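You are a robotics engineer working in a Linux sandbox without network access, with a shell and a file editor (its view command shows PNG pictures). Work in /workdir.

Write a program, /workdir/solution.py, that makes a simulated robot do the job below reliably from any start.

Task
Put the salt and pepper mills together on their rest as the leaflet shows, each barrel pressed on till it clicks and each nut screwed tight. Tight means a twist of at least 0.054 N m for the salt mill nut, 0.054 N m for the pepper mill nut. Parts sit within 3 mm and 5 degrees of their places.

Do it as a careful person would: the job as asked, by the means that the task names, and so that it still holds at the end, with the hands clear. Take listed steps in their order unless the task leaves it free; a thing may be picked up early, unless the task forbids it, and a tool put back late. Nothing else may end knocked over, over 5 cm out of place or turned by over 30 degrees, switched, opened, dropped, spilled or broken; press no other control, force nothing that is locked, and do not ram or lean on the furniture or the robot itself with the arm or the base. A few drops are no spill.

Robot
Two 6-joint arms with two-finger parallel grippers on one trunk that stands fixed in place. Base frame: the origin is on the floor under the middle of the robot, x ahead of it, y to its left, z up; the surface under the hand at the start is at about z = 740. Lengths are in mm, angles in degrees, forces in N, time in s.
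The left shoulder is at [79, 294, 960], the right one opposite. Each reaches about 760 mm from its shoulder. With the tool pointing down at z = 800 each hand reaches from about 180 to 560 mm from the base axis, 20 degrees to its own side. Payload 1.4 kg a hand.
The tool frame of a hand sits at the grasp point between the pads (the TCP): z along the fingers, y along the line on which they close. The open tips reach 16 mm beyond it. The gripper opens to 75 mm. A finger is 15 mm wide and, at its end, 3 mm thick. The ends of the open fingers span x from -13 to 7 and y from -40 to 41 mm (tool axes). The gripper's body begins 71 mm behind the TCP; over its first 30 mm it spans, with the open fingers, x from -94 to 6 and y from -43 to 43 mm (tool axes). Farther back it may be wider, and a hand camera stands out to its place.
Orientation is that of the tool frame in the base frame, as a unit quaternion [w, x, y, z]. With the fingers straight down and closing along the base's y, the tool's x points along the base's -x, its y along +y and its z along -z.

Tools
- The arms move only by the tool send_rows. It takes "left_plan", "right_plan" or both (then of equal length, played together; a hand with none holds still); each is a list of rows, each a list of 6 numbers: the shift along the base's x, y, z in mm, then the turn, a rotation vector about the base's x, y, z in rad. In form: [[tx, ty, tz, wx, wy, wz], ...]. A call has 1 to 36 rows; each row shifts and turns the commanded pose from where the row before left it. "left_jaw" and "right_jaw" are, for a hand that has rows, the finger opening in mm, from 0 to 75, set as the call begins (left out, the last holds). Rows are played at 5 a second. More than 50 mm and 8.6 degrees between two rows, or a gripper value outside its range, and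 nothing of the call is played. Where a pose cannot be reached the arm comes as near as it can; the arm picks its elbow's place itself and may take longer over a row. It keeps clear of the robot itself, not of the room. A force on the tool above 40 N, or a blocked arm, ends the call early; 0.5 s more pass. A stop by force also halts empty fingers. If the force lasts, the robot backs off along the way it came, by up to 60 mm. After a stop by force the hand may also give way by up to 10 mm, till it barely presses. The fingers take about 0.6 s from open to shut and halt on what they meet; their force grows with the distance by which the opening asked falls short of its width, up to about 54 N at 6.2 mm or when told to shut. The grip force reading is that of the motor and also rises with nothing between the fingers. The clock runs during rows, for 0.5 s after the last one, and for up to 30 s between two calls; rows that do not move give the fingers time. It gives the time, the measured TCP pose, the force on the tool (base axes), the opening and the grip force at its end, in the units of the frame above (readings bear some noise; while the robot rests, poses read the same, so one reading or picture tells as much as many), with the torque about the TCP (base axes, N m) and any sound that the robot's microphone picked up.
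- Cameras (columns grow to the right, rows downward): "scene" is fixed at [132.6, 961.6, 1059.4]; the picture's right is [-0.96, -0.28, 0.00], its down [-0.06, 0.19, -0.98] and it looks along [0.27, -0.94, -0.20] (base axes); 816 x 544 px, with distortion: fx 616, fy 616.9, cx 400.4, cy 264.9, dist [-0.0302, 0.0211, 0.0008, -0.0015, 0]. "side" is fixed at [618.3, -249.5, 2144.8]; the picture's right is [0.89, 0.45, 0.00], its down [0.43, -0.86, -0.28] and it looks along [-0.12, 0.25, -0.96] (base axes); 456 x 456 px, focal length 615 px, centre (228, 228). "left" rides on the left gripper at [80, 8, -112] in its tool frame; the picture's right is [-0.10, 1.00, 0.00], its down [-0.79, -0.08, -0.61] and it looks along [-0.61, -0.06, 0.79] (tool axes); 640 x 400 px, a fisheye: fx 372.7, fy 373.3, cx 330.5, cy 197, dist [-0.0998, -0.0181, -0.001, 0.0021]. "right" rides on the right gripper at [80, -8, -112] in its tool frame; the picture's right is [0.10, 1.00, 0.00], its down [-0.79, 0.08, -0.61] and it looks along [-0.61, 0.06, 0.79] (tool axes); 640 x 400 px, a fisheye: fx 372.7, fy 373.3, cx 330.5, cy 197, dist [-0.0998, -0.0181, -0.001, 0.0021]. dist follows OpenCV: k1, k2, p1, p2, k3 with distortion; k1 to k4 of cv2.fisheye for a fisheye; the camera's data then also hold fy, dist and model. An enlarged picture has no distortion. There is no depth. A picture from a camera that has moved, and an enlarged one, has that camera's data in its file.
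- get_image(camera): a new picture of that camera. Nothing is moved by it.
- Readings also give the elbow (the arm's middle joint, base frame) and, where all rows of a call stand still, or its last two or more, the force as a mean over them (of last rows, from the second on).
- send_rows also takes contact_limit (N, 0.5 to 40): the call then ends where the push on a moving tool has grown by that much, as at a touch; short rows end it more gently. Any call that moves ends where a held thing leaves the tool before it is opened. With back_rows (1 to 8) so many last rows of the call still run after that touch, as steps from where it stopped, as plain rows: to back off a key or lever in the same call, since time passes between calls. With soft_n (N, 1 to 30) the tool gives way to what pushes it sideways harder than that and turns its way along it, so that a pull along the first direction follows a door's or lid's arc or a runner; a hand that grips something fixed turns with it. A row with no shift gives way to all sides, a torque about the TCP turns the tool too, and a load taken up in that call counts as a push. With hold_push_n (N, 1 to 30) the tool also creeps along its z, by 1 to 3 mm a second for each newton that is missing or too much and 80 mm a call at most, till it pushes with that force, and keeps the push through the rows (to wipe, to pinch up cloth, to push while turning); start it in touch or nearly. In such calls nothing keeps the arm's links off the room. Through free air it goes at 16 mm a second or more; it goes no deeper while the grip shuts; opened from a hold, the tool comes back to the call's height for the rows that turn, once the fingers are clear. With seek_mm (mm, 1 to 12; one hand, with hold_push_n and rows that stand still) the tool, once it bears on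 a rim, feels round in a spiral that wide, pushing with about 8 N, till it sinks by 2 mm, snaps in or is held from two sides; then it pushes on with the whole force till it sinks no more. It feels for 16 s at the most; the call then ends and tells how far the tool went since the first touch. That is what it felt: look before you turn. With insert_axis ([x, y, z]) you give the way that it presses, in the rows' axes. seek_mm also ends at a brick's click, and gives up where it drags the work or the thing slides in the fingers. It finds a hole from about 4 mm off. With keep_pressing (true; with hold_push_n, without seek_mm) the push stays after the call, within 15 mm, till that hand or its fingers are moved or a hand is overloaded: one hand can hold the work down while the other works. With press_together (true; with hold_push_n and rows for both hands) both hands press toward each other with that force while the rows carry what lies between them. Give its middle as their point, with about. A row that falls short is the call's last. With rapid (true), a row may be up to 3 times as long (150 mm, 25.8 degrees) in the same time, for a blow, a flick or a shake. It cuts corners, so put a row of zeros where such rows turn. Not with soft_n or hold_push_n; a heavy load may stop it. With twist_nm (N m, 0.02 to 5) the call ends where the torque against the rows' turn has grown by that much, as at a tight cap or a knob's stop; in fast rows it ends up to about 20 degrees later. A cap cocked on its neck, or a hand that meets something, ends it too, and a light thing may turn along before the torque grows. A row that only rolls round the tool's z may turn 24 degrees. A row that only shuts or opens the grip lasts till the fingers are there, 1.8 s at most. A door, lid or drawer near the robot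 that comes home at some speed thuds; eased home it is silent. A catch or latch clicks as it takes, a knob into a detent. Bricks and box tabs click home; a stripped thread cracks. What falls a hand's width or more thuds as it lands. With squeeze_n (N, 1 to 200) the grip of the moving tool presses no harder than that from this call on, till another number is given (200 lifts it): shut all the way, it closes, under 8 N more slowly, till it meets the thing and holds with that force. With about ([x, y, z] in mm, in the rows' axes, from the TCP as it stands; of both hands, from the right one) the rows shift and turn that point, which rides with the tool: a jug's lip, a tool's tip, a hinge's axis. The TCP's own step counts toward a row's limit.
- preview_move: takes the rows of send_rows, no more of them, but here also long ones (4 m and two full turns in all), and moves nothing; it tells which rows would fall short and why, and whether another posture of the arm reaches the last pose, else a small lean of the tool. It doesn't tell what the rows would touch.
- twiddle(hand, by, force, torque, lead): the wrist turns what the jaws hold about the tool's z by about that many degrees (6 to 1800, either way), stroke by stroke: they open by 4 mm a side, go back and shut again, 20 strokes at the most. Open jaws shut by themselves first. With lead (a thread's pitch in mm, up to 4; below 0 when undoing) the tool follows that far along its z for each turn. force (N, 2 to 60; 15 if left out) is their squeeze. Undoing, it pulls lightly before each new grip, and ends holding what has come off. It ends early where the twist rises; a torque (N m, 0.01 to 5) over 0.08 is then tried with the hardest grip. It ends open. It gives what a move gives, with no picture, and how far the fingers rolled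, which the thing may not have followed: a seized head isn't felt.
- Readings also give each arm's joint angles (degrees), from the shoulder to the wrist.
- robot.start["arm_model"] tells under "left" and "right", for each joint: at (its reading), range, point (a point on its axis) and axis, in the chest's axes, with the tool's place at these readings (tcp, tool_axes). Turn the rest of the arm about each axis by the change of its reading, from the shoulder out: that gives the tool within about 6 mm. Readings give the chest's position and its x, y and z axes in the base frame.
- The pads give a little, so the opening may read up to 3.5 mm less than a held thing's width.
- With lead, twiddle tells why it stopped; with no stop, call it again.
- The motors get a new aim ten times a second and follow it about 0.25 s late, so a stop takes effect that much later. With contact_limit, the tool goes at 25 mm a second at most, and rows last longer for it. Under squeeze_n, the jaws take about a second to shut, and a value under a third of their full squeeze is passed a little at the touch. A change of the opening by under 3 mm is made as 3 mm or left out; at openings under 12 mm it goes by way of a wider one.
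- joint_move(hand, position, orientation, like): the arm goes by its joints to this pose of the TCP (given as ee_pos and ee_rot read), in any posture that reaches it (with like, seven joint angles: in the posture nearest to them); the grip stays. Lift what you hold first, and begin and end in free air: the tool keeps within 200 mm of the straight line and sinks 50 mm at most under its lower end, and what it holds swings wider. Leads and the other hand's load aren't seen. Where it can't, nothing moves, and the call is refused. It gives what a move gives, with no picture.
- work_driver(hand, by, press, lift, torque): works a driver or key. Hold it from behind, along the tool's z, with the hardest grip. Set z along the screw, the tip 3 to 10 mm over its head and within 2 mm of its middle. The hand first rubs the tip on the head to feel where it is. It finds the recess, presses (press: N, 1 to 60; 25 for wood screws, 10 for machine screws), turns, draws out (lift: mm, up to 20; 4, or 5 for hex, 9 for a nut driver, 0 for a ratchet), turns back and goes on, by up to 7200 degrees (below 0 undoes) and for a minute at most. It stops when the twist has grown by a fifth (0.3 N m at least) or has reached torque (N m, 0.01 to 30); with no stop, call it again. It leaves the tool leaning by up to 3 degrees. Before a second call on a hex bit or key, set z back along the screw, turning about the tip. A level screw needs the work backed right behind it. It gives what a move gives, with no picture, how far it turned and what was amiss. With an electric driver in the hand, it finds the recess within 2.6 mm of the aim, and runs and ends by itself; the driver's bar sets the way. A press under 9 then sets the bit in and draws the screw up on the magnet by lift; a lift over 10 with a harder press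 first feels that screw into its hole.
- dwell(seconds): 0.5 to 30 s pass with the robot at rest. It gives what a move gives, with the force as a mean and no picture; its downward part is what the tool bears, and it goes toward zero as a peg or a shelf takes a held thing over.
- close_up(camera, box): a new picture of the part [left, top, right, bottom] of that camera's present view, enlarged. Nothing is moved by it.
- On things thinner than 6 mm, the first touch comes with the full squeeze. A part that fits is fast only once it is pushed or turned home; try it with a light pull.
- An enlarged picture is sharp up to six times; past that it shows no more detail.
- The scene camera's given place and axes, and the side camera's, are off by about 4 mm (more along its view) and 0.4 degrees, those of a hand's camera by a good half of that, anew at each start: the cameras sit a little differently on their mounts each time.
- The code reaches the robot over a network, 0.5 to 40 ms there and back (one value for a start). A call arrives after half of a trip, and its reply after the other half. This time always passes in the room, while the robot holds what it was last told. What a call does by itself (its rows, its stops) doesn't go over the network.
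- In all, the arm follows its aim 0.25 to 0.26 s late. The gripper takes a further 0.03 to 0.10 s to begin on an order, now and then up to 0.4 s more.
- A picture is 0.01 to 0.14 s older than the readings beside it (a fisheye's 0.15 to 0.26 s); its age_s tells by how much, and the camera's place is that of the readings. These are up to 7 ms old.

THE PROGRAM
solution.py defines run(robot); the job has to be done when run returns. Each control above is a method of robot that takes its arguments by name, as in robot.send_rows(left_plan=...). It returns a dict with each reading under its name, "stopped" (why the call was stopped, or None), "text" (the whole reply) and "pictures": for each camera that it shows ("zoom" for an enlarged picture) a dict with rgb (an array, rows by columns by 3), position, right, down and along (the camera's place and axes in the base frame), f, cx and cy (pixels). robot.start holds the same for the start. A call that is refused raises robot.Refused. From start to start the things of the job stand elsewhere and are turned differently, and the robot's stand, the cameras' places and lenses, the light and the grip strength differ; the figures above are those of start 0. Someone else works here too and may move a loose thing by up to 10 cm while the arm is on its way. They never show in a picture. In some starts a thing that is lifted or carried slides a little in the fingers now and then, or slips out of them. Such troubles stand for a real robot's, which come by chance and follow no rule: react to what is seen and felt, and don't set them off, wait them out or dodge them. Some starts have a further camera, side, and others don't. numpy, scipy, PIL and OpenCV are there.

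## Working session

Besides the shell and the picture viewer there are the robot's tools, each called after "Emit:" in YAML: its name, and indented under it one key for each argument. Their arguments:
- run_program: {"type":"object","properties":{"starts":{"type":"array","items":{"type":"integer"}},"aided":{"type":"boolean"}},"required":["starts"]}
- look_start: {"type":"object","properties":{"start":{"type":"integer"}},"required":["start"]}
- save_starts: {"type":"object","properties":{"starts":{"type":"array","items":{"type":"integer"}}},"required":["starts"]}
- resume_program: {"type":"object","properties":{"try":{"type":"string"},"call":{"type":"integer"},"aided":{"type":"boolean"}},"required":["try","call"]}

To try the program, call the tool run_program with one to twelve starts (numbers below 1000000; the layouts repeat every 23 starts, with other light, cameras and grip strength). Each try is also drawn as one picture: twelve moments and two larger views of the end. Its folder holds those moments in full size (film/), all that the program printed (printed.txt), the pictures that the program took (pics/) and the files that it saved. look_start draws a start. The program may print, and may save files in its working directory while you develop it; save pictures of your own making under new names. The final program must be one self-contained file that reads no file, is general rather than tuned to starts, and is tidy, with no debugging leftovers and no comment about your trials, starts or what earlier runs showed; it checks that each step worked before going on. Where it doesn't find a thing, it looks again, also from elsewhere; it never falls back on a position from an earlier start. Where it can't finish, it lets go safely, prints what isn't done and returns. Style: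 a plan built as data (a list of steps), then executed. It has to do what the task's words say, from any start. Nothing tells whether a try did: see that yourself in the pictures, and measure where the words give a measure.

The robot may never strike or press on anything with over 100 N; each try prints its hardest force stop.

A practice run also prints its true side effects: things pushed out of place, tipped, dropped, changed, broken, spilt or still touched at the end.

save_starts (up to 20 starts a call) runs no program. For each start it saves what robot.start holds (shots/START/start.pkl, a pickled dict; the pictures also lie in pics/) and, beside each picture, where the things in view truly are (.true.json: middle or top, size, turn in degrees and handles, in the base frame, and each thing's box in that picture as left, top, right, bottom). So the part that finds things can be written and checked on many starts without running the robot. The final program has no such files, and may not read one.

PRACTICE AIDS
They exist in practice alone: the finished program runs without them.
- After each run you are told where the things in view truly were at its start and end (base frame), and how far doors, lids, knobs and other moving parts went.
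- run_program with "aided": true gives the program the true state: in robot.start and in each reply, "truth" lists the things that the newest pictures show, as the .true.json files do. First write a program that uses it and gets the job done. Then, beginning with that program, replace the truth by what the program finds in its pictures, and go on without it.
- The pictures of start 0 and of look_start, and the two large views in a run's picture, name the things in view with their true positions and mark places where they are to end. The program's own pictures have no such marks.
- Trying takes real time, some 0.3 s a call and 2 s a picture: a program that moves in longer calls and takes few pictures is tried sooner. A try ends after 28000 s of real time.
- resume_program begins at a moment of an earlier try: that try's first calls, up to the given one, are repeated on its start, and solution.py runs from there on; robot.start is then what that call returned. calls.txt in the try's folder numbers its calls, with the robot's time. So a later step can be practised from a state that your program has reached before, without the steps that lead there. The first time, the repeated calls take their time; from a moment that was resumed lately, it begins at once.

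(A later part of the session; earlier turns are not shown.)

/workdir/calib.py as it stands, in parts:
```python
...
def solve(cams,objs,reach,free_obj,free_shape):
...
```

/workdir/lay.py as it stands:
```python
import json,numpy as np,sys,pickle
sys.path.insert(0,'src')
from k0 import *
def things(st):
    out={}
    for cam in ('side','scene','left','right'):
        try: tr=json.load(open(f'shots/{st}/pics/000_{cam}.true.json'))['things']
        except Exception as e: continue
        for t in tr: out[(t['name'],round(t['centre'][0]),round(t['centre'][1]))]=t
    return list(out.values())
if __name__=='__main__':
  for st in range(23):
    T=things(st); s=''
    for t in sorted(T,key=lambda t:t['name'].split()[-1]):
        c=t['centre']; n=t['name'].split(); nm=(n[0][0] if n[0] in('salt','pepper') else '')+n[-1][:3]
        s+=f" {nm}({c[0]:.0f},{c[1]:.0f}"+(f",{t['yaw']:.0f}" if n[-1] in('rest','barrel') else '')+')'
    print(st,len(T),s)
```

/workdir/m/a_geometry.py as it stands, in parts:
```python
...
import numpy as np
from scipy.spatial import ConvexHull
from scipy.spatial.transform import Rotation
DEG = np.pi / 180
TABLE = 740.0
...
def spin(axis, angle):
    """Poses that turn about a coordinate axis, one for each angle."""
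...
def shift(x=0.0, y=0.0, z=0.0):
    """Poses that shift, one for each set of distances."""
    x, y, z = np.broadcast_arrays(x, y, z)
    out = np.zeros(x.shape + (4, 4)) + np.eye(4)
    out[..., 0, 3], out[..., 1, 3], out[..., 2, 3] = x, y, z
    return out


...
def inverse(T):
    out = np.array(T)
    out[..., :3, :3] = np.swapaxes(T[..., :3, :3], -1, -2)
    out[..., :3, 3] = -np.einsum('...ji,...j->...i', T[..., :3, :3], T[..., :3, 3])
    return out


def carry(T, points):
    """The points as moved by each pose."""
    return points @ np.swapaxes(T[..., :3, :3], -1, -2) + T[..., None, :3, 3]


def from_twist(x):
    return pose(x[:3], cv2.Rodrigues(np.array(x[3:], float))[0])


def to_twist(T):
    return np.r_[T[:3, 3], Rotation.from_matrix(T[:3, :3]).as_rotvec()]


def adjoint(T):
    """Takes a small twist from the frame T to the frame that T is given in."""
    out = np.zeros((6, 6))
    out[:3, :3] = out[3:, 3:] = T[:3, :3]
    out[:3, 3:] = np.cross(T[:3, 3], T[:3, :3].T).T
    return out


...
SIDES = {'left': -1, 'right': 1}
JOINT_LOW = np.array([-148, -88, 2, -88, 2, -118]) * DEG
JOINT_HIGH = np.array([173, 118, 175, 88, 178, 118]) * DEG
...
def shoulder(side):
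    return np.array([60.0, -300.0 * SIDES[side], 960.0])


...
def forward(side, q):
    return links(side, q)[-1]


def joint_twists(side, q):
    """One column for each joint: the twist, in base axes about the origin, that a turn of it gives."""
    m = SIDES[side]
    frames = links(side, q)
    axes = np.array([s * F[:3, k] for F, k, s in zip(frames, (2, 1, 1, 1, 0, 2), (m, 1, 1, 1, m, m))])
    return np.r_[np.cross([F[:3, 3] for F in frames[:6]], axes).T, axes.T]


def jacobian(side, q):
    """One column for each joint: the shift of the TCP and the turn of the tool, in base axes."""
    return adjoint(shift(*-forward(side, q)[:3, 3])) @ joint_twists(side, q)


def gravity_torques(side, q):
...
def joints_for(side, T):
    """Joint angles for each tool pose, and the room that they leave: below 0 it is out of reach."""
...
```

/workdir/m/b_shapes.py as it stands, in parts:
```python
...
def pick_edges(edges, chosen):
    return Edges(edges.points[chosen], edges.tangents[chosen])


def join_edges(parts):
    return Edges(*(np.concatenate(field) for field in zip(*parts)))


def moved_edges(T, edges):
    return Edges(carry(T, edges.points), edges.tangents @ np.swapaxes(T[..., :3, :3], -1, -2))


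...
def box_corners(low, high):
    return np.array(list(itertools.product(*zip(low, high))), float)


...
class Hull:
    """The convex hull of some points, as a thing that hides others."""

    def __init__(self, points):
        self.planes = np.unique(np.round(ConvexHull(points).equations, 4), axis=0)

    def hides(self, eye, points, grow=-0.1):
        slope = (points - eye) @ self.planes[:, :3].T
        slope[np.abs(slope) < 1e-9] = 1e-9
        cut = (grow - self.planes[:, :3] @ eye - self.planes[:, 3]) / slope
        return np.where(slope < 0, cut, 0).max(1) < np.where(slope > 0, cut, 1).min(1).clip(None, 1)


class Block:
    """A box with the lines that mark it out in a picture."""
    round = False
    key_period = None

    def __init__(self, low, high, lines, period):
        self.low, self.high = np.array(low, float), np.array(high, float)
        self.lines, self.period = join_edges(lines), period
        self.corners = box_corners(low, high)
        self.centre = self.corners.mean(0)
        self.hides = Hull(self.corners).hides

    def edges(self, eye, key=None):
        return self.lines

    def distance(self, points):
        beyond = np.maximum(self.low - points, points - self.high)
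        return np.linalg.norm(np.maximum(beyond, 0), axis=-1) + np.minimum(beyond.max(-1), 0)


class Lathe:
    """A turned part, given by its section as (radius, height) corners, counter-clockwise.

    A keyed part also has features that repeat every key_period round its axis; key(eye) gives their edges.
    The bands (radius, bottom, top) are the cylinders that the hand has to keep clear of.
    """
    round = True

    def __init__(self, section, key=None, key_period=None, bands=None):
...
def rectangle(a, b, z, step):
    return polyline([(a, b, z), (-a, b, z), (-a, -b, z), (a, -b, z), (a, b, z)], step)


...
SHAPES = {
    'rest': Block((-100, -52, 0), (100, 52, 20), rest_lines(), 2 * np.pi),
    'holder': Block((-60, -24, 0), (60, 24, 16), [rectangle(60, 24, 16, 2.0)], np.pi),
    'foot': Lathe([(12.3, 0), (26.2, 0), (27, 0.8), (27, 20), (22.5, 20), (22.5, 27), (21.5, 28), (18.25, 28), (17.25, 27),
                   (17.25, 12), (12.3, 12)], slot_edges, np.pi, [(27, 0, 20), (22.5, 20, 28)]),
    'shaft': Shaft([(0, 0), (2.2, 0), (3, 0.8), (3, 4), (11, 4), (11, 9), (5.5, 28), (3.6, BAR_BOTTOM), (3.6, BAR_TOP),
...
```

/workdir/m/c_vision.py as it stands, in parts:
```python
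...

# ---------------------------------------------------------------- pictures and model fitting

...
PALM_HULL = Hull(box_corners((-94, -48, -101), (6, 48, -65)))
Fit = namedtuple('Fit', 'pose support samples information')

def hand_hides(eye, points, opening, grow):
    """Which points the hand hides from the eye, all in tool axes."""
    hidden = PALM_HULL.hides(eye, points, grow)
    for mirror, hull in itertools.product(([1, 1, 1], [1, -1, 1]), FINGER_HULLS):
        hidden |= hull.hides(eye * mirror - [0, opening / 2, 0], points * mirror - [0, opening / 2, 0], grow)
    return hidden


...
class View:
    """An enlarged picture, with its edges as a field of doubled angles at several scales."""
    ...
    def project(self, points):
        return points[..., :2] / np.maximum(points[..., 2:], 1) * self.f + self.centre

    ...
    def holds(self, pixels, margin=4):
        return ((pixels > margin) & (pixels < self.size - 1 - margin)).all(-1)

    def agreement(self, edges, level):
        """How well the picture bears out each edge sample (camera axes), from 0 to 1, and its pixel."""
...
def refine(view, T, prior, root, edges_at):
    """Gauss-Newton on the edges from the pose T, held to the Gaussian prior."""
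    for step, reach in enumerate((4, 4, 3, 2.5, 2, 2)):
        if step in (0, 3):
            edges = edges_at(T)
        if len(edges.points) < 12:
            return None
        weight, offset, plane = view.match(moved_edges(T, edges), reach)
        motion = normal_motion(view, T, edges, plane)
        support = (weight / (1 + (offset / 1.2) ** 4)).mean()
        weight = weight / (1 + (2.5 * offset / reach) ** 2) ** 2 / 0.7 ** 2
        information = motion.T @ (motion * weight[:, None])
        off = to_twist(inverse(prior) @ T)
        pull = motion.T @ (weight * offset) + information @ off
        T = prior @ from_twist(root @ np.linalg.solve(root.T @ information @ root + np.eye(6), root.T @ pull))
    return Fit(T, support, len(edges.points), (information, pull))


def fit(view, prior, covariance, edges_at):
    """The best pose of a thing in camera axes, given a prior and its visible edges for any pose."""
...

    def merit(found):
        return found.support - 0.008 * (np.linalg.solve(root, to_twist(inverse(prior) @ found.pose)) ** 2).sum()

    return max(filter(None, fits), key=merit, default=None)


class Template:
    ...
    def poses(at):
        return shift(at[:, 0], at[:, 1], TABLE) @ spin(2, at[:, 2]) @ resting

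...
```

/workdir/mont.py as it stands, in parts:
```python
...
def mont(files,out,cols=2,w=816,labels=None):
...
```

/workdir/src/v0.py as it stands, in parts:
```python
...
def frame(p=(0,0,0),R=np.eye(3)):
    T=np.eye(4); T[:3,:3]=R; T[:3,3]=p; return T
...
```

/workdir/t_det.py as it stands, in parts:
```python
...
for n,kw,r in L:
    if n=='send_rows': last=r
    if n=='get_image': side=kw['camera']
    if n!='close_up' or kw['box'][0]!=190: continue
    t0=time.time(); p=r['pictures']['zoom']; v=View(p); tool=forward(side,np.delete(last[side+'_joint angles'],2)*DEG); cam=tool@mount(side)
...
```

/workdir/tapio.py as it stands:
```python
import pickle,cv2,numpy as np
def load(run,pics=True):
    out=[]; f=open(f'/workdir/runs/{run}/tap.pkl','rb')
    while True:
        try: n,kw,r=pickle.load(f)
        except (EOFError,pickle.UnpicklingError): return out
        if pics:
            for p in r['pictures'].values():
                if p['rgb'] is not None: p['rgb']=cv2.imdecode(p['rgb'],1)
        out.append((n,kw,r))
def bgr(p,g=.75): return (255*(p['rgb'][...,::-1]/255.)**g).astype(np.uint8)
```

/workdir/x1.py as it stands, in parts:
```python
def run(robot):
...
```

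View /workdir/pics/m.png

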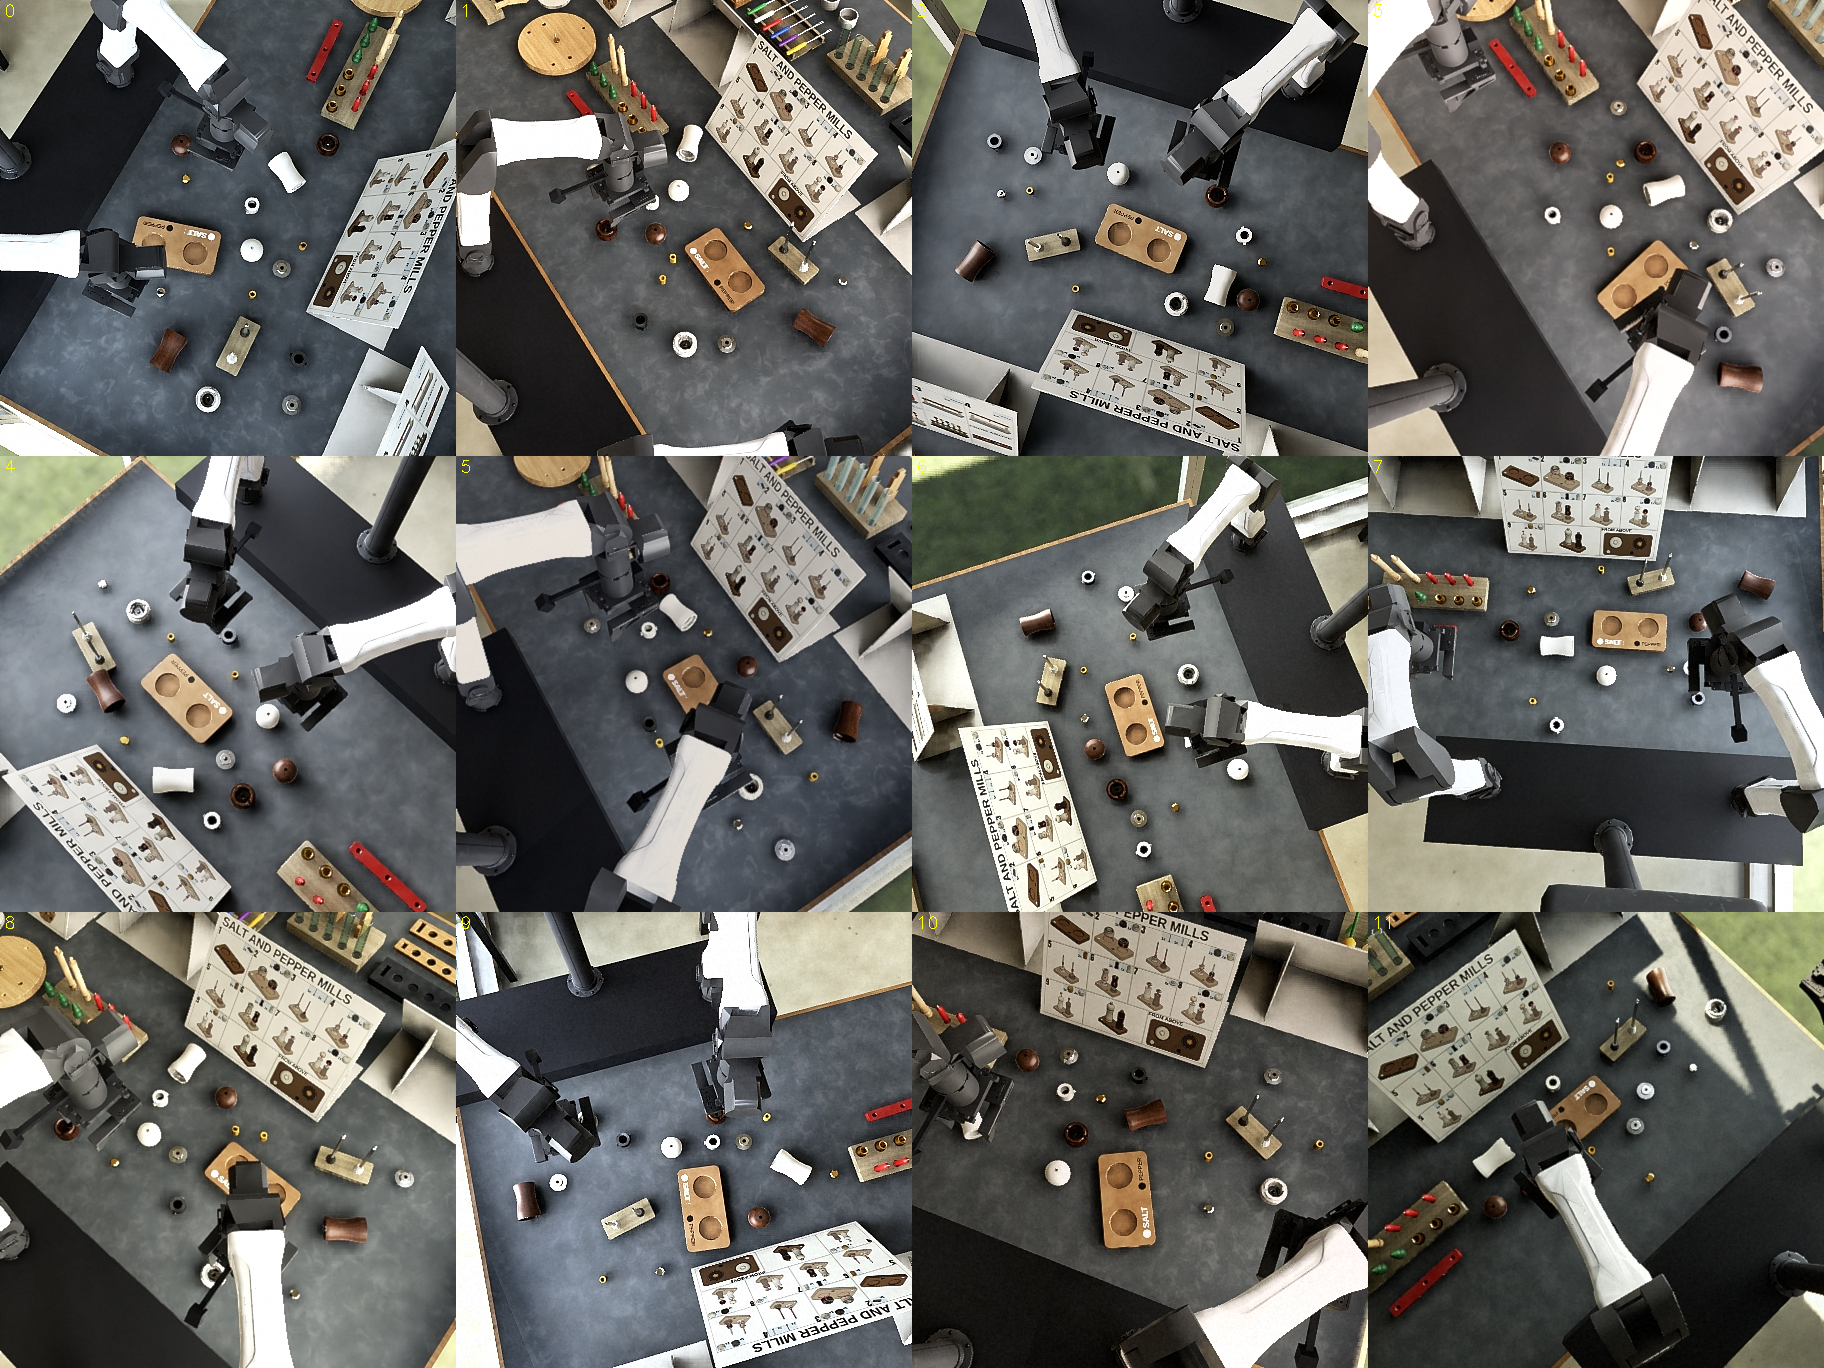

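```bash
cd /workdir && python3 - <<'E'
from lay import things
seen=set()
for t in things(3):
    if t['name'] not in seen: seen.add(t['name']); print({k:v for k,v in t.items() if k!='box'})
E
sed -n 1,40p errm2.py | cut -c1-220
```

```text
{'name': 'mill rest', 'centre': [408.0, -46.0, 750.0], 'size': [200.0, 104.0, 20.0], 'yaw': 9.0, 'tilt': 0, 'foot_top_z': [740.0, 760.0]}
{'name': 'salt mill foot', 'centre': [645.0, -23.0, 754.0], 'size': [53.0, 53.0, 28.0], 'yaw': -85.0, 'tilt': 0, 'foot_top_z': [740.0, 768.0]}
{'name': 'salt mill shaft', 'centre': [566.0, -192.0, 828.0], 'size': [23.0, 23.0, 150.0], 'yaw': -95.0, 'tilt': 0, 'foot_top_z': [753.0, 903.0]}
{'name': 'salt burr ring', 'centre': [324.0, 206.0, 751.0], 'size': [43.0, 33.0, 22.0], 'yaw': -79.0, 'tilt': 0, 'foot_top_z': [740.0, 762.0]}
{'name': 'spacer sleeve', 'centre': [490.0, 209.0, 751.0], 'size': [14.0, 14.0, 22.0], 'yaw': -72.0, 'tilt': 0, 'foot_top_z': [740.0, 762.0]}
{'name': 'guide collar', 'centre': [684.0, -183.0, 749.0], 'size': [41.0, 41.0, 19.0], 'yaw': 100.0, 'tilt': 0, 'foot_top_z': [740.0, 759.0]}
{'name': 'salt mill head', 'centre': [437.0, 127.0, 758.0], 'size': [52.0, 52.0, 36.0], 'yaw': 1.0, 'tilt': 0, 'foot_top_z': [740.0, 776.0]}
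{'name': 'pepper mill foot', 'centre': [599.0, 217.0, 754.0], 'size': [53.0, 53.0, 28.0], 'yaw': 103.0, 'tilt': 0, 'foot_top_z': [740.0, 768.0]}
{'name': 'pepper mill shaft', 'centre': [572.0, -129.0, 828.0], 'size': [23.0, 23.0, 150.0], 'yaw': -70.0, 'tilt': 0, 'foot_top_z': [753.0, 903.0]}
{'name': 'pepper burr ring', 'centre': [492.0, -235.0, 751.0], 'size': [43.0, 33.0, 22.0], 'yaw': -3.0, 'tilt': 0, 'foot_top_z': [740.0, 762.0]}
{'name': 'pepper mill head', 'centre': [424.0, 330.0, 758.0], 'size': [52.0, 52.0, 36.0], 'yaw': 72.0, 'tilt': 0, 'foot_top_z': [740.0, 776.0]}
{'name': 'salt mill barrel', 'centre': [576.0, 108.0, 766.0], 'size': [53.0, 53.0, 84.0], 'yaw': -16.0, 'tilt': 92, 'foot_top_z': [738.0, 793.0]}
{'name': 'salt mill nut', 'centre': [559.0, -36.0, 749.0], 'size': [20.0, 20.0, 18.0], 'yaw': 145.0, 'tilt': 0, 'foot_top_z': [740.0, 758.0]}
{'name': 'pepper mill barrel', 'centre': [464.0, -322.0, 766.0], 'size': [53.0, 53.0, 84.0], 'yaw': 138.0, 'tilt': 92, 'foot_top_z': [738.0, 793.0]}
import sys; sys.path.insert(0,'/workdir/src')
from errm import *
cams=cams+pickle.load(open('calib2.pkl','rb'))[2]
d=np.radians
FAM=dict(off=[.03]*6,mount=[1.5,1.5,1.5,.004,.004,.004],tool=[5,5,5,.03,.03,.03],flex=[.01]*6,play=[.003]*6,bpos=[8]*3,brot=[.02]*3,gsign=[.005]*6,gain=[.03]*6,quad=[.03]*6,link=[5]*8,wpos=[.02]*9,twist=[.02]*3)
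def fk2(hand,q,l,tw):
    m=1 if hand=='right' else -1
    R=Rz(m*q[0]); P=np.array([60,-300*m,960.])+R@[20+l[0],l[1],0]
    R=R@Rx(tw[0])@Ry(q[1]); P=P+R@[0,0,264+l[2]]
    R=R@Ry(q[2]); P=P+R@[-60,0,245+l[3]]
    R=R@Rx(tw[1])@Rz(tw[2])@Ry(q[3]); P=P+R@[l[4],l[5],74+l[6]]
    R=R@Rx(m*(q[4]-np.pi/2))@Rz(m*q[5])
    return frame(P+R@[44,0,166.5+l[7]],R)
def fit(C,use,verbose=False):
    h=C[0]['h']; M=inv(C[0]['tool'])@C[0]['T0']; use=['off','mount']+use
    Q=[ik(h,c['tool'][:3,3],c['tool'][:3,:3]) for c in C]; Q=[(a+c['q'])/2 if a is not None else c['q'] for a,c in zip(Q,C)]
    tq=[torque(h,q) for q in Q]; dr=[np.clip((c['q']-c['qa'])/.01,-1,1) for c in C]
    L=[np.linalg.cholesky(np.linalg.inv(np.linalg.inv(c['H']*2+1e-6*np.eye(6))+np.diag([.15]*3+[.0006]*3)**2)).T for c in C]
    q0=d([25,35,85,55,90,0]); B=frame([60,-300 if h=='right' else 300,900]); Ti=[inv(c['T']) for c in C]
    def un(x):
        p={k:np.zeros(len(v)) for k,v in FAM.items()}; i=0
        for k in use: n=len(FAM[k]); p[k]=x[i:i+n]*FAM[k]; i+=n
        return p
    def preds(x):
        p=un(x); A=B@expm(np.r_[p['bpos'],p['brot']])@inv(B); Z=expm(p['tool'])@M@expm(p['mount']); out=[]
        for i in range(len(C)):
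            T=A@fk2(h,Q[i]+p['off']+p['flex']*tq[i]+p['play']*dr[i]+p['gsign']*np.tanh(tq[i]/.05)+p['gain']*(Q[i]-q0)+p['quad']*(Q[i]-q0)**2,p['link'],p['twist'])
            T[:3,3]+=p['wpos'].reshape(3,3)@(T[:3,3]-[450,0,850]); out.append(T@Z)
        return out
    def f(x):
        E=np.array([a@b for a,b in zip(Ti,preds(x))]); e=np.c_[E[:,:3,3],Rot.from_matrix(E[:,:3,:3]).as_rotvec()]
        return np.r_[np.einsum('nij,nj->ni',np.array(L),e).ravel(),x]
    r=least_squares(f,np.zeros(sum(len(FAM[k]) for k in use)),loss='soft_l1',max_nfev=15,x_scale='jac'); P=preds(r.x)
    E=np.array([np.r_[((c['T']@inv(M))-P[i]@inv(M))[:3,3],np.degrees(logm(inv(c['T'])@P[i])[3:])] for i,c in enumerate(C)])
    print(C[0]['run'],h,len(C),' '.join(use[2:]),'cost',round(r.cost,1),'mad',np.median(np.abs(E),0)*1.48,flush=True)
    if verbose:
        p=un(r.x); print('    ',' '.join(f"{k}{p[k]*np.where(np.array(FAM[k])<.5,57.3 if k not in('gain','wpos') else 100,1)}" for k in use))
    return r.cost
if __name__=='__main__':
  for run,h in (('010_start18','left'),('010_start18','right')):
```

```bash
cd /workdir && python3 - <<'E'
import re
s=open('m/a_geometry.py').read()
s=s.replace("from scipy.spatial import ConvexHull","from scipy.linalg import block_diag\nfrom scipy.spatial import ConvexHull")
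open('m/a_geometry.py','w').write(s)
s=open('m/b_shapes.py').read()
s=s.replace('''    def __init__(self, points):
        self.planes = np.unique(np.round(ConvexHull(points).equations, 4), axis=0)
''','''    def __init__(self, corners):
        self.corners = np.array(corners, float)
        self.planes = np.unique(np.round(ConvexHull(corners).equations, 4), axis=0)

    def distance(self, points):
        return (points @ self.planes[:, :3].T + self.planes[:, 3]).max(-1)
''').replace('"""The convex hull of some points, as a thing that hides others."""','"""The convex hull of some corners."""')
a=s.index('class Block:'); b=s.index('class Lathe:')
s=s[:a]+'''class Block(Hull):
    """A box with the lines that mark it out in a picture; they repeat every period round its z."""
    round = False
    key_period = None

    def __init__(self, low, high, lines, period):
        super().__init__(box_corners(low, high))
        self.lines, self.period = join_edges(lines), period
        self.centre = self.corners.mean(0)

    def edges(self, eye, key=None):
        return self.lines


'''+s[b:]
open('m/b_shapes.py','w').write(s)
s=open('m/c_vision.py').read()
s=s.replace("Fit = namedtuple('Fit', 'pose support samples information')","Fit = namedtuple('Fit', 'pose support points surprise information pull')")
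s=s.replace('''        T = prior @ from_twist(root @ np.linalg.solve(root.T @ information @ root + np.eye(6), root.T @ pull))
    return Fit(T, support, len(edges.points), (information, pull))''','''        sigmas = np.linalg.solve(root.T @ information @ root + np.eye(6), root.T @ pull)
        T = prior @ from_twist(root @ sigmas)
    return Fit(T, support, edges.points, sigmas @ sigmas, information, pull)''')
s=s.replace('''
    def merit(found):
        return found.support - 0.008 * (np.linalg.solve(root, to_twist(inverse(prior) @ found.pose)) ** 2).sum()

    return max(filter(None, fits), key=merit, default=None)''','''    return max(filter(None, fits), key=lambda found: found.support - 0.008 * found.surprise, default=None)''')
open('m/c_vision.py','w').write(s)
E
cat > m/d_belief.py <<'E'
from c_vision import *


# ---------------------------------------------------------------- what is believed about arms and things

def spread(x, y, z, roll_deg, pitch_deg, yaw_deg):
    """The covariance of a twist with these standard deviations."""
    return np.diag(np.square([x, y, z, roll_deg * DEG, pitch_deg * DEG, yaw_deg * DEG]))


def turned(T, covariance):
    """A twist's covariance, taken from the frame T to the frame that T is given in."""
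    return adjoint(T) @ covariance @ adjoint(T).T


class Belief:
    """A Kalman filter over the errors of the arms, the cameras and the things' poses."""

    def __init__(self):
        self.covariance = np.zeros((0, 0))
        self.members = []

    def enrol(self, member, covariance):
        first = len(self.covariance)
        self.covariance = block_diag(self.covariance, covariance)
        self.members.append(member)
        return slice(first, len(self.covariance))

    def rows(self, columns):
        return np.eye(len(self.covariance))[columns]

    def replace(self, columns, rows, noise=0.0):
        """The errors in these columns become rows @ (all errors), plus noise."""
        self.covariance[columns] = rows @ self.covariance
        self.covariance[:, columns] = self.covariance @ rows.T
        self.covariance[columns, columns] += noise

    def update(self, H, information, pull):
        """Takes in a measurement of H @ (all errors), given in information form."""
        PH = self.covariance @ H.T
        gain = PH @ np.linalg.inv(np.eye(len(H)) + information @ H @ PH)
        P = self.covariance - gain @ information @ PH.T
        self.covariance = (P + P.T) / 2
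        change = gain @ pull
        for member in self.members:
            member.correct(change[member.columns])


class Frame:
    """A pose on a parent frame (None is the room), known up to a small twist in its own axes."""

    def __init__(self, belief, parent, local, covariance):
        self.belief, self.parent, self.local = belief, parent, local
        self.columns = belief.enrol(self, covariance)

    @property
    def pose(self):
        return self.parent.pose @ self.local if self.parent else self.local

    def sensitivity(self):
        """The twist of this frame that each of the filter's errors causes."""
        own = self.belief.rows(self.columns)
        return own + adjoint(inverse(self.local)) @ self.parent.sensitivity() if self.parent else own

    def seen_from(self, other):
        """The pose in the other frame, and its sensitivity."""
        if other is None:
            return self.pose, self.sensitivity()
        T = inverse(other.pose) @ self.pose
        return T, self.sensitivity() - adjoint(inverse(T)) @ other.sensitivity()

    def correct(self, twist):
        self.local = self.local @ from_twist(twist)

    def reset(self, parent, local, covariance):
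        self.parent, self.local = parent, local
        self.belief.replace(self.columns, 0 * self.belief.rows(self.columns), covariance)

    def hang_on(self, parent):
        self.local, rows = self.seen_from(parent)
        self.parent = parent
        self.belief.replace(self.columns, rows)

    def loosen(self, covariance):
        self.belief.covariance[self.columns, self.columns] += covariance

    def confine(self, other, point, axis, value, deviation):
        """Takes in that a point of this frame has the given coordinate in the other frame."""
        T, rows = self.seen_from(other)
        along = T[axis, :3]
        miss = value - along @ point - T[axis, 3]
        self.belief.update(np.r_[along, np.cross(point, along)][None] @ rows, np.eye(1) / deviation ** 2, [miss / deviation ** 2])


class Hand:
    """Where a hand truly is, given its joint readings.

    The errors are a twist of the arm's stand and, for each joint, an offset, a flex for each N m of load,
    a play, and a drift that takes up the remainder and changes as the arm moves.
    """
    parent = None
    USUAL = np.array([[8, 0, 0, 0, 0, 0], [0, 0, 0, 0, 0, 0], [0, 0.03, 0.06, 0.5, 1, 0.5], [0.13, 0, 0, 0, 0, 0], [0] * 6])
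    UNSURE = np.array([[5, 5, 3, 0.5, 0.5, 0.6], [0.3, 0.5, 0.5, 1.7, 1.7, 2.5], [0.01, 0.04, 0.05, 0.3, 0.4, 0.5],
                       [0.05, 0.02, 0.02, 0.03, 0.05, 0.05], [0.05, 0.04, 0.05, 0.12, 0.12, 0.15]])
    UNITS = np.where(np.arange(30).reshape(5, 6) < 3, 1, DEG)

    def __init__(self, belief, side, q):
        self.belief, self.side, self.q = belief, side, q
        self.errors, self.slack = self.USUAL * self.UNITS, np.zeros(6)
        self.columns = belief.enrol(self, np.diag((self.UNSURE * self.UNITS).ravel() ** 2))
        self.pose = self.at(q)

    def correct(self, change):
        self.errors = self.errors + change.reshape(5, 6)
        self.pose = self.at(self.q)

    def stand(self):
        pivot = shift(*shoulder(self.side))
        return pivot @ from_twist(self.errors[0]) @ inverse(pivot)

    def causes(self, q):
        return np.array([np.ones(6), gravity_torques(self.side, q) / 1000, -self.slack, np.ones(6)])

    def bend(self, q):
        return (self.errors[1:] * self.causes(q)).sum(0)

    def at(self, q):
        return self.stand() @ forward(self.side, q + self.bend(q))

    def readings_for(self, T):
        """The joint readings at which the hand truly has each pose, and the room that they leave."""
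        true, room = joints_for(self.side, inverse(self.stand()) @ T)
        q = true - self.bend(true if true.ndim == 1 else self.q)
        return q, np.minimum(room, np.minimum(q - JOINT_LOW, JOINT_HIGH - q).min(-1))

    def sensitivity(self):
        twists = joint_twists(self.side, self.q + self.bend(self.q))
        blocks = [adjoint(shift(*shoulder(self.side)))] + [twists * cause for cause in self.causes(self.q)]
        return adjoint(inverse(self.pose) @ self.stand()) @ np.hstack(blocks) @ self.belief.rows(self.columns)

    def follow(self, path):
        """Takes in that the joints went along this path."""
        start = self.q
        for q in path:
            self.slack, self.q = np.clip(self.slack + (q - self.q) / (0.13 * DEG), -1, 1), q
        kept = np.exp(-0.01 - np.linalg.norm(self.q - start) / (25 * DEG))
        self.errors[4] *= kept
        drift = slice(self.columns.stop - 6, self.columns.stop)
        self.belief.replace(drift, kept * self.belief.rows(drift), (1 - kept ** 2) * np.diag((self.UNSURE[4] * DEG) ** 2))
        self.pose = self.at(self.q)


def camera_mount(side):
    m = SIDES[side]
    return shift(79.5, -7.9 * m, -112.5) @ spin(2, -0.1 * m) @ spin(1, -37.7 * DEG) @ spin(2, np.pi / 2)


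def joint_readings(side, reply):
    """The joint angles, sharpened by the pose that is read beside them."""
    q = np.delete(reply[f'{side}_joint angles'], 2) * DEG
    rotation = Rotation.from_quat(np.roll(reply[f'{side}_ee_rot'], -1)).as_matrix()
    miss = step_between(forward(side, q), pose(reply[f'{side}_ee_pos'], rotation))
    weights = np.repeat([1 / 0.12, 1 / 0.0008], 3)
    system = np.r_[jacobian(side, q) * weights[:, None], np.eye(6) / 0.0006]
    return q + np.linalg.lstsq(system, np.r_[miss * weights, np.zeros(6)], rcond=None)[0]


def step_between(A, B):
    """The shift and the turn from A to B, in base axes."""
    return np.r_[B[:3, 3] - A[:3, 3], Rotation.from_matrix(B[:3, :3] @ A[:3, :3].T).as_rotvec()]


def model_error(T, points):
    """How far a fit to these edge samples can be off because the shape is not exact."""
    centre = points.mean(0)
    size = max(4.0, np.sqrt(((points - centre) ** 2).sum(1).mean()))
    depth = (inverse(T)[:3, 3] - centre) * 0.08 / size
    return turned(shift(*centre), block_diag(0.1 ** 2 * np.eye(3) + np.outer(depth, depth), (0.15 / size) ** 2 * np.eye(3)))
E
cat > t_cal.py <<'E'
import sys,time; sys.path.insert(0,'m')
from d_belief import *
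from tapio import *; from lay import things; from mont import mont
np.set_printoptions(precision=2,suppress=True,linewidth=200)
LY=shift(z=26.3)@spin(1,91.2*DEG)@shift(z=-42)
def replay(run,verbose=False):
    L=load(run); tr=things(int(run.split('start')[1])); B=Belief(); H={s:Hand(B,s,joint_readings(s,L[0][2])) for s in SIDES}
    C={s:Frame(B,H[s],camera_mount(s),spread(2,2,2,.3,.3,.3)) for s in SIDES}; TH=[]; out=[]; sup={}
    for t in tr:
        k=t['name'].split()[-1]; R=LY if k=='barrel' else shift(z=13) if k=='shaft' else np.eye(4)
        f=Frame(B,None,shift(*t['centre'][:2],TABLE)@spin(2,t['yaw']*DEG)@R,turned(inverse(R),spread(.5,.5,.15,*[.1 if k!='shaft' else 1]*2,.5))); f.kind=k; f.shape=SHAPES[k]; f.name=t['name']; TH.append(f)
    for n,kw,r in L:
        if n=='send_rows':
            for s in SIDES:
                if s+'_plan' in kw: H[s].follow([joint_readings(s,r)])
        if n!='close_up' or kw['box'][0]!=190: continue
        s=kw['camera']; p=r['pictures']['zoom']; v=View(p); cam=C[s]
        for f in sorted(TH,key=lambda f:-np.ptp(f.shape.corners[:,0])):
            if f.kind=='shaft': continue
            T,J=f.seen_from(cam)
            def edges_at(T):
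                e=f.shape.edges(inverse(T)[:3,3]); X=carry(T,e.points); return pick_edges(e,v.holds(v.project(X))&~hand_hides(cam.local[:3,3],carry(cam.local,X),75,2))
            e=edges_at(T)
            if len(e.points)<.45*len(f.shape.edges(inverse(T)[:3,3]).points): continue
            R0=model_error(T,e.points); F=fit(v,T,J@B.covariance@J.T+R0,edges_at)
            if F is None: continue
            sup.setdefault(f.name,[]).append((F.support,F.surprise))
            if F.support>.3 and F.surprise<25:
                A=np.linalg.inv(np.eye(6)+F.information@R0); B.update(J,A@F.information,A@F.pull)
        out.append((s,p,cam.pose,cam.local,H[s].q))
    if verbose:
        for k,v in sup.items(): print(k,' '.join(f'{a:.2f}/{b:.0f}' for a,b in v))
    for s in SIDES: print(run,s,*[str(x) for x in (H[s].errors/Hand.UNITS)[:4]],to_twist(inverse(camera_mount(s))@C[s].local)*[1,1,1,57,57,57])
    return out,[(f.name,f.kind,f.pose) for f in TH]
if __name__=='__main__':
    import pickle
    D={run:replay(run,i==0) for i,run in enumerate('014_start%d'%k for k in (10,0,1,7,16,19))}
    pickle.dump(D,open('survey.pkl','wb'))
E
export OMP_NUM_THREADS=1; time python3 t_cal.py
```

```text
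mill rest 0.90/2 0.91/8 0.69/12
pepper mill foot 0.57/1 0.52/1 0.54/6
pepper mill barrel 0.68/3 0.72/3 0.74/7 0.53/3
salt mill head 0.97/10 0.98/5 0.96/1
salt burr ring 0.67/2 0.66/3 0.80/9 0.84/0 0.85/1
pepper burr ring 0.61/2 0.67/1 0.67/4 0.71/1
guide collar 0.66/1 0.52/2 0.52/2 0.51/2 0.72/2 0.70/2 0.75/0
spacer sleeve 0.74/3 0.71/2 0.68/2
salt mill foot 0.50/2
salt mill nut 0.57/1 0.54/2
salt mill barrel 0.93/7 0.84/2 0.92/2 0.90/9
pepper mill head 0.59/12 0.71/4 0.64/1 0.56/0
014_start10 left [-11.03   0.56  -4.45   0.21  -0.34  -0.25] [ 0.06  0.17 -0.28 -2.67  0.77  0.62] [0.   0.03 0.06 0.5  1.   0.5 ] [0.13 0.01 0.   0.03 0.   0.01] [-0.67 -2.9  -1.54 -0.3  -0.1  -0.03]
014_start10 right [ 8.55 -0.38 -4.54  0.03 -0.35 -0.12] [-0.03  0.59  0.06  2.24 -0.33  1.47] [0.   0.03 0.06 0.5  1.   0.5 ] [ 0.13  0.   -0.    0.03  0.04 -0.  ] [-0.34  1.73 -3.43 -0.46  0.03  0.07]
014_start0 left [ 8.88 -0.07 -4.04  0.12 -0.58  0.35] [-0.09  0.53  0.14  1.83 -0.76  0.47] [0.   0.03 0.06 0.5  1.   0.5 ] [ 0.11  0.02  0.    0.02  0.03 -0.  ] [-0.06 -1.25  0.4  -0.28 -0.16 -0.12]
014_start0 right [-2.89 -0.67 -1.21 -0.27 -0.13 -0.27] [-0.07  0.43 -0.31 -1.52 -1.49 -1.89] [0.   0.03 0.06 0.5  1.   0.5 ] [ 0.14 -0.01 -0.    0.    0.02  0.01] [-0.02  0.17 -1.29 -0.36  0.1   0.07]
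014_start1 left [ 8.83 -2.9  -5.32 -0.2  -0.27 -0.5 ] [ 0.12  0.56 -0.03  1.39  1.78 -2.99] [0.   0.03 0.06 0.5  1.   0.5 ] [ 0.16 -0.    0.01  0.01  0.03  0.  ] [-0.87 -1.19 -2.55 -0.25  0.23  0.28]
014_start1 right [-5.97  0.7  -3.48 -0.41 -0.71 -0.1 ] [-0.02  0.38 -0.08 -1.04 -0.57  0.18] [0.   0.03 0.06 0.5  1.   0.5 ] [ 0.13 -0.    0.    0.02  0.07  0.02] [-0.73 -0.44  0.65 -0.27  0.15  0.2 ]
014_start7 left [-3.22 -1.57 -5.27  0.18  0.02 -0.2 ] [ 0.05 -0.43  0.11 -1.09  0.72  1.98] [0.   0.03 0.06 0.5  1.   0.5 ] [0.14 0.   0.   0.02 0.01 0.  ] [ 0.2  -0.67 -2.08 -0.43 -0.06 -0.1 ]
014_start7 right [ 1.5   2.63 -6.43 -0.62 -0.91  0.25] [ 0.06  0.14  0.33 -0.6   0.85 -2.59] [0.   0.03 0.06 0.5  1.   0.5 ] [ 0.13  0.02 -0.    0.    0.05  0.01] [ 0.72  0.89  0.19 -0.01  0.35  0.18]
014_start16 left [10.71  1.15 -5.96  0.05 -0.36  0.37] [-0.09  0.47  0.37  1.29 -1.3   0.66] [0.   0.03 0.06 0.5  1.   0.5 ] [0.12 0.   0.   0.   0.04 0.02] [ 1.34 -1.33  0.83 -0.49 -0.03 -0.1 ]
014_start16 right [-4.24  1.05 -3.93 -0.17 -0.22  0.03] [ 0.01  0.41 -0.26 -1.45  0.01 -1.69] [0.   0.03 0.06 0.5  1.   0.5 ] [ 0.13 -0.    0.    0.02  0.   -0.  ] [-0.05  1.24 -0.65 -0.18  0.24  0.11]
014_start19 left [-12.1   -0.97  -5.46   0.18   0.07  -0.07] [ 0.02 -0.31 -0.5  -3.02  0.42  1.27] [0.   0.03 0.06 0.5  1.   0.5 ] [ 0.16 -0.    0.    0.02  0.    0.02] [-0.31 -1.9  -3.83 -0.34  0.03 -0.  ]
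014_start19 right [ 1.56 -1.44 -4.5  -0.28 -0.19 -0.69] [-0.17  0.19  0.2   0.2  -2.78 -1.33] [0.   0.03 0.06 0.5  1.   0.5 ] [ 0.14 -0.    0.    0.02  0.03  0.01] [ 0.06  1.74 -2.61 -0.42 -0.03 -0.06]
real	0m15.878s
user	0m15.635s
sys	0m0.490s
```

```bash
cd /workdir && sed -i 's|gravity_torques(self.side, q) / 1000|gravity_torques(self.side, q)|; s|USUAL = np.array(\[\[8, 0|USUAL = np.array([[0, 0|; s|UNSURE = np.array(\[\[5, 5, 3|UNSURE = np.array([[9, 6, 4|' m/d_belief.py && export OMP_NUM_THREADS=1; python3 t_cal.py | tail -12
```

```text
014_start10 left [-14.81  -0.32  -2.74   0.04  -0.53  -0.22] [ 0.05  0.05 -0.41 -2.88  0.86  0.55] [0.   0.05 0.04 0.52 0.96 0.5 ] [ 0.11 -0.    0.01  0.01  0.   -0.01] [-0.18 -1.46  1.18 -0.23 -0.04 -0.02]
014_start10 right [ 6.81 -1.34 -1.76  0.05 -0.73 -0.09] [-0.02  0.65 -0.24  2.08 -0.39  1.52] [0.   0.03 0.05 0.62 1.07 0.5 ] [ 0.13  0.   -0.    0.01  0.04 -0.  ] [-0.47  1.73 -0.62 -0.23  0.08  0.11]
014_start0 left [ 8.29 -0.1  -2.92  0.01 -0.83  0.38] [-0.1   0.1   0.06  1.6  -0.82  0.41] [0.   0.05 0.06 0.49 1.1  0.5 ] [ 0.11  0.02 -0.   -0.    0.03  0.  ] [-0.02 -1.48  2.22 -0.11 -0.11 -0.09]
014_start0 right [-5.12 -0.21 -0.08 -0.21 -0.26 -0.32] [-0.08  0.05 -0.33 -1.64 -1.42 -1.92] [0.   0.04 0.03 0.22 1.05 0.5 ] [ 0.15 -0.   -0.   -0.    0.02  0.01] [ 0.2   1.08  1.21 -0.25  0.1   0.06]
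014_start1 left [ 5.63 -2.48 -3.07 -0.28 -0.31 -0.55] [ 0.14  0.51 -0.15  1.19  1.85 -2.81] [0.   0.04 0.05 0.29 0.93 0.5 ] [ 0.13  0.01  0.   -0.01  0.02 -0.03] [-0.89  0.01 -0.17 -0.48  0.21  0.32]
014_start1 right [-7.76 -0.36 -3.31 -0.19 -0.89 -0.03] [-0.01  0.04 -0.21 -1.2  -0.63  0.31] [0.   0.04 0.04 0.59 1.12 0.5 ] [ 0.14  0.    0.    0.01  0.06 -0.  ] [-0.45  0.68  3.1  -0.04  0.01  0.03]
014_start7 left [-5.2  -2.18 -3.62  0.02 -0.12 -0.15] [ 0.04 -0.57 -0.08 -1.24  0.79  2.  ] [0.   0.03 0.06 0.54 1.03 0.5 ] [ 0.14 -0.    0.    0.01  0.01  0.01] [ 0.25 -0.17  0.39 -0.29 -0.02 -0.06]
014_start7 right [-2.13  2.5  -4.99 -0.44 -1.09  0.23] [ 0.06  0.29  0.21 -0.89  0.82 -2.54] [0.   0.02 0.05 0.44 1.01 0.5 ] [ 0.14  0.02 -0.   -0.01  0.04  0.  ] [0.68 3.04 2.22 0.04 0.23 0.08]
014_start16 left [10.74  0.63 -6.81  0.05 -0.58  0.41] [-0.1   0.14  0.17  1.34 -1.23  0.69] [0.   0.02 0.06 0.3  1.03 0.5 ] [ 0.12 -0.    0.   -0.    0.03  0.01] [ 0.78 -1.03  1.81 -0.31 -0.07 -0.09]
014_start16 right [-5.31  0.82 -3.19 -0.12 -0.38  0.03] [ 0.01  0.18 -0.44 -1.42  0.03 -1.69] [0.   0.03 0.02 0.34 0.94 0.5 ] [ 0.14  0.    0.    0.01  0.   -0.  ] [ 0.01  1.18  1.34 -0.06  0.24  0.12]
014_start19 left [-14.21  -1.83  -3.29   0.14  -0.09   0.02] [-0.01 -0.47 -0.6  -3.04  0.35  1.16] [0.   0.02 0.03 0.58 0.98 0.5 ] [0.16 0.   0.   0.01 0.01 0.01] [-0.1  -1.39 -0.28 -0.13  0.08  0.03]
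014_start19 right [ 0.67 -0.36 -4.25 -0.28 -0.39 -0.67] [-0.17 -0.05 -0.12  0.24 -2.66 -1.32] [0.   0.03 0.05 0.33 1.04 0.5 ] [ 0.16  0.    0.    0.    0.02 -0.  ] [ 0.06  1.55 -1.56 -0.31 -0.11 -0.1 ]
```

```bash
cd /workdir && cat > t_ov.py <<'E'
import sys,pickle; sys.path.insert(0,'m')
from d_belief import *
from tapio import *; from mont import mont
D=pickle.load(open('survey.pkl','rb')); ims=[]
for run,(views,TH) in D.items():
    S=[T[:3,3] for n,k,T in TH if k=='shaft']; c=(S[0]+S[1])/2; d=S[1]-S[0]; Hd=shift(c[0],c[1],740)@spin(2,np.arctan2(d[1],d[0]))
    best=None
    for s,p,cam,M,q in views:
        v=View(p); X=carry(inverse(cam)@Hd,box_corners((-55,-22,16),(55,22,16))); u=v.project(X)
        if v.holds(u).all() and not hand_hides(M[:3,3],carry(M,X),75,3).any() and (best is None or X[:,2].mean()<best[0]): best=(X[:,2].mean(),v,p,cam)
    if best is None: continue
    _,v,p,cam=best; T=inverse(cam)@Hd; prior=spread(1.5,1.5,1,.3,.3,2); res=[]
    for a in np.arange(48,58,1.):
      for b in np.arange(17,24,1.):
        for z in (14,16,18,20,22):
          e=rectangle(a,b,z,2.); res.append((v.agreement(moved_edges(T,e),1)[0].mean(),a,b,z))
    print(run,np.linalg.norm(d).round(1),np.round(sorted(res)[::-1][:4],2).tolist())
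    _,a,b,z=max(res); u0=(v.project(T[:3,3])-[160,110]).astype(int); K=3
    im=cv2.warpAffine(bgr(p),np.array([[K,0,-K*u0[0]],[0,K,-K*u0[1]]],float),(960,780),flags=cv2.INTER_CUBIC)
    for e in [rectangle(a,b,z,4.),rectangle(a,b,0,4.)]+[moved_edges(shift(x,0,13),SHAPES['shaft'].edges(inverse(T@shift(x,0,13))[:3,3])) for x in (-32,32)]:
        for u in (v.project(carry(T,e.points))-u0)*K: cv2.circle(im,tuple(u.round().astype(int)),1,(0,255,0),-1)
    ims.append(im)
mont(ims[:4],'pics/m.png',2,900)
E
export OMP_NUM_THREADS=1; python3 t_ov.py
```

```text
014_start10 64.0 [[0.39, 48.0, 23.0, 14.0], [0.38, 51.0, 23.0, 14.0], [0.38, 52.0, 23.0, 14.0], [0.37, 53.0, 23.0, 14.0]]
014_start0 64.0 [[0.34, 50.0, 23.0, 14.0], [0.34, 49.0, 23.0, 14.0], [0.33, 48.0, 23.0, 14.0], [0.33, 51.0, 23.0, 14.0]]
014_start1 63.6 [[0.41, 54.0, 21.0, 14.0], [0.41, 55.0, 21.0, 14.0], [0.41, 57.0, 21.0, 14.0], [0.41, 56.0, 21.0, 14.0]]
014_start7 63.9 [[0.37, 57.0, 23.0, 14.0], [0.37, 56.0, 23.0, 14.0], [0.37, 54.0, 23.0, 14.0], [0.37, 55.0, 23.0, 14.0]]
014_start16 64.1 [[0.25, 48.0, 23.0, 14.0], [0.25, 49.0, 23.0, 14.0], [0.24, 48.0, 23.0, 22.0], [0.24, 50.0, 23.0, 14.0]]
014_start19 63.6 [[0.36, 49.0, 23.0, 22.0], [0.36, 50.0, 23.0, 22.0], [0.35, 51.0, 23.0, 22.0], [0.35, 48.0, 23.0, 22.0]]
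```

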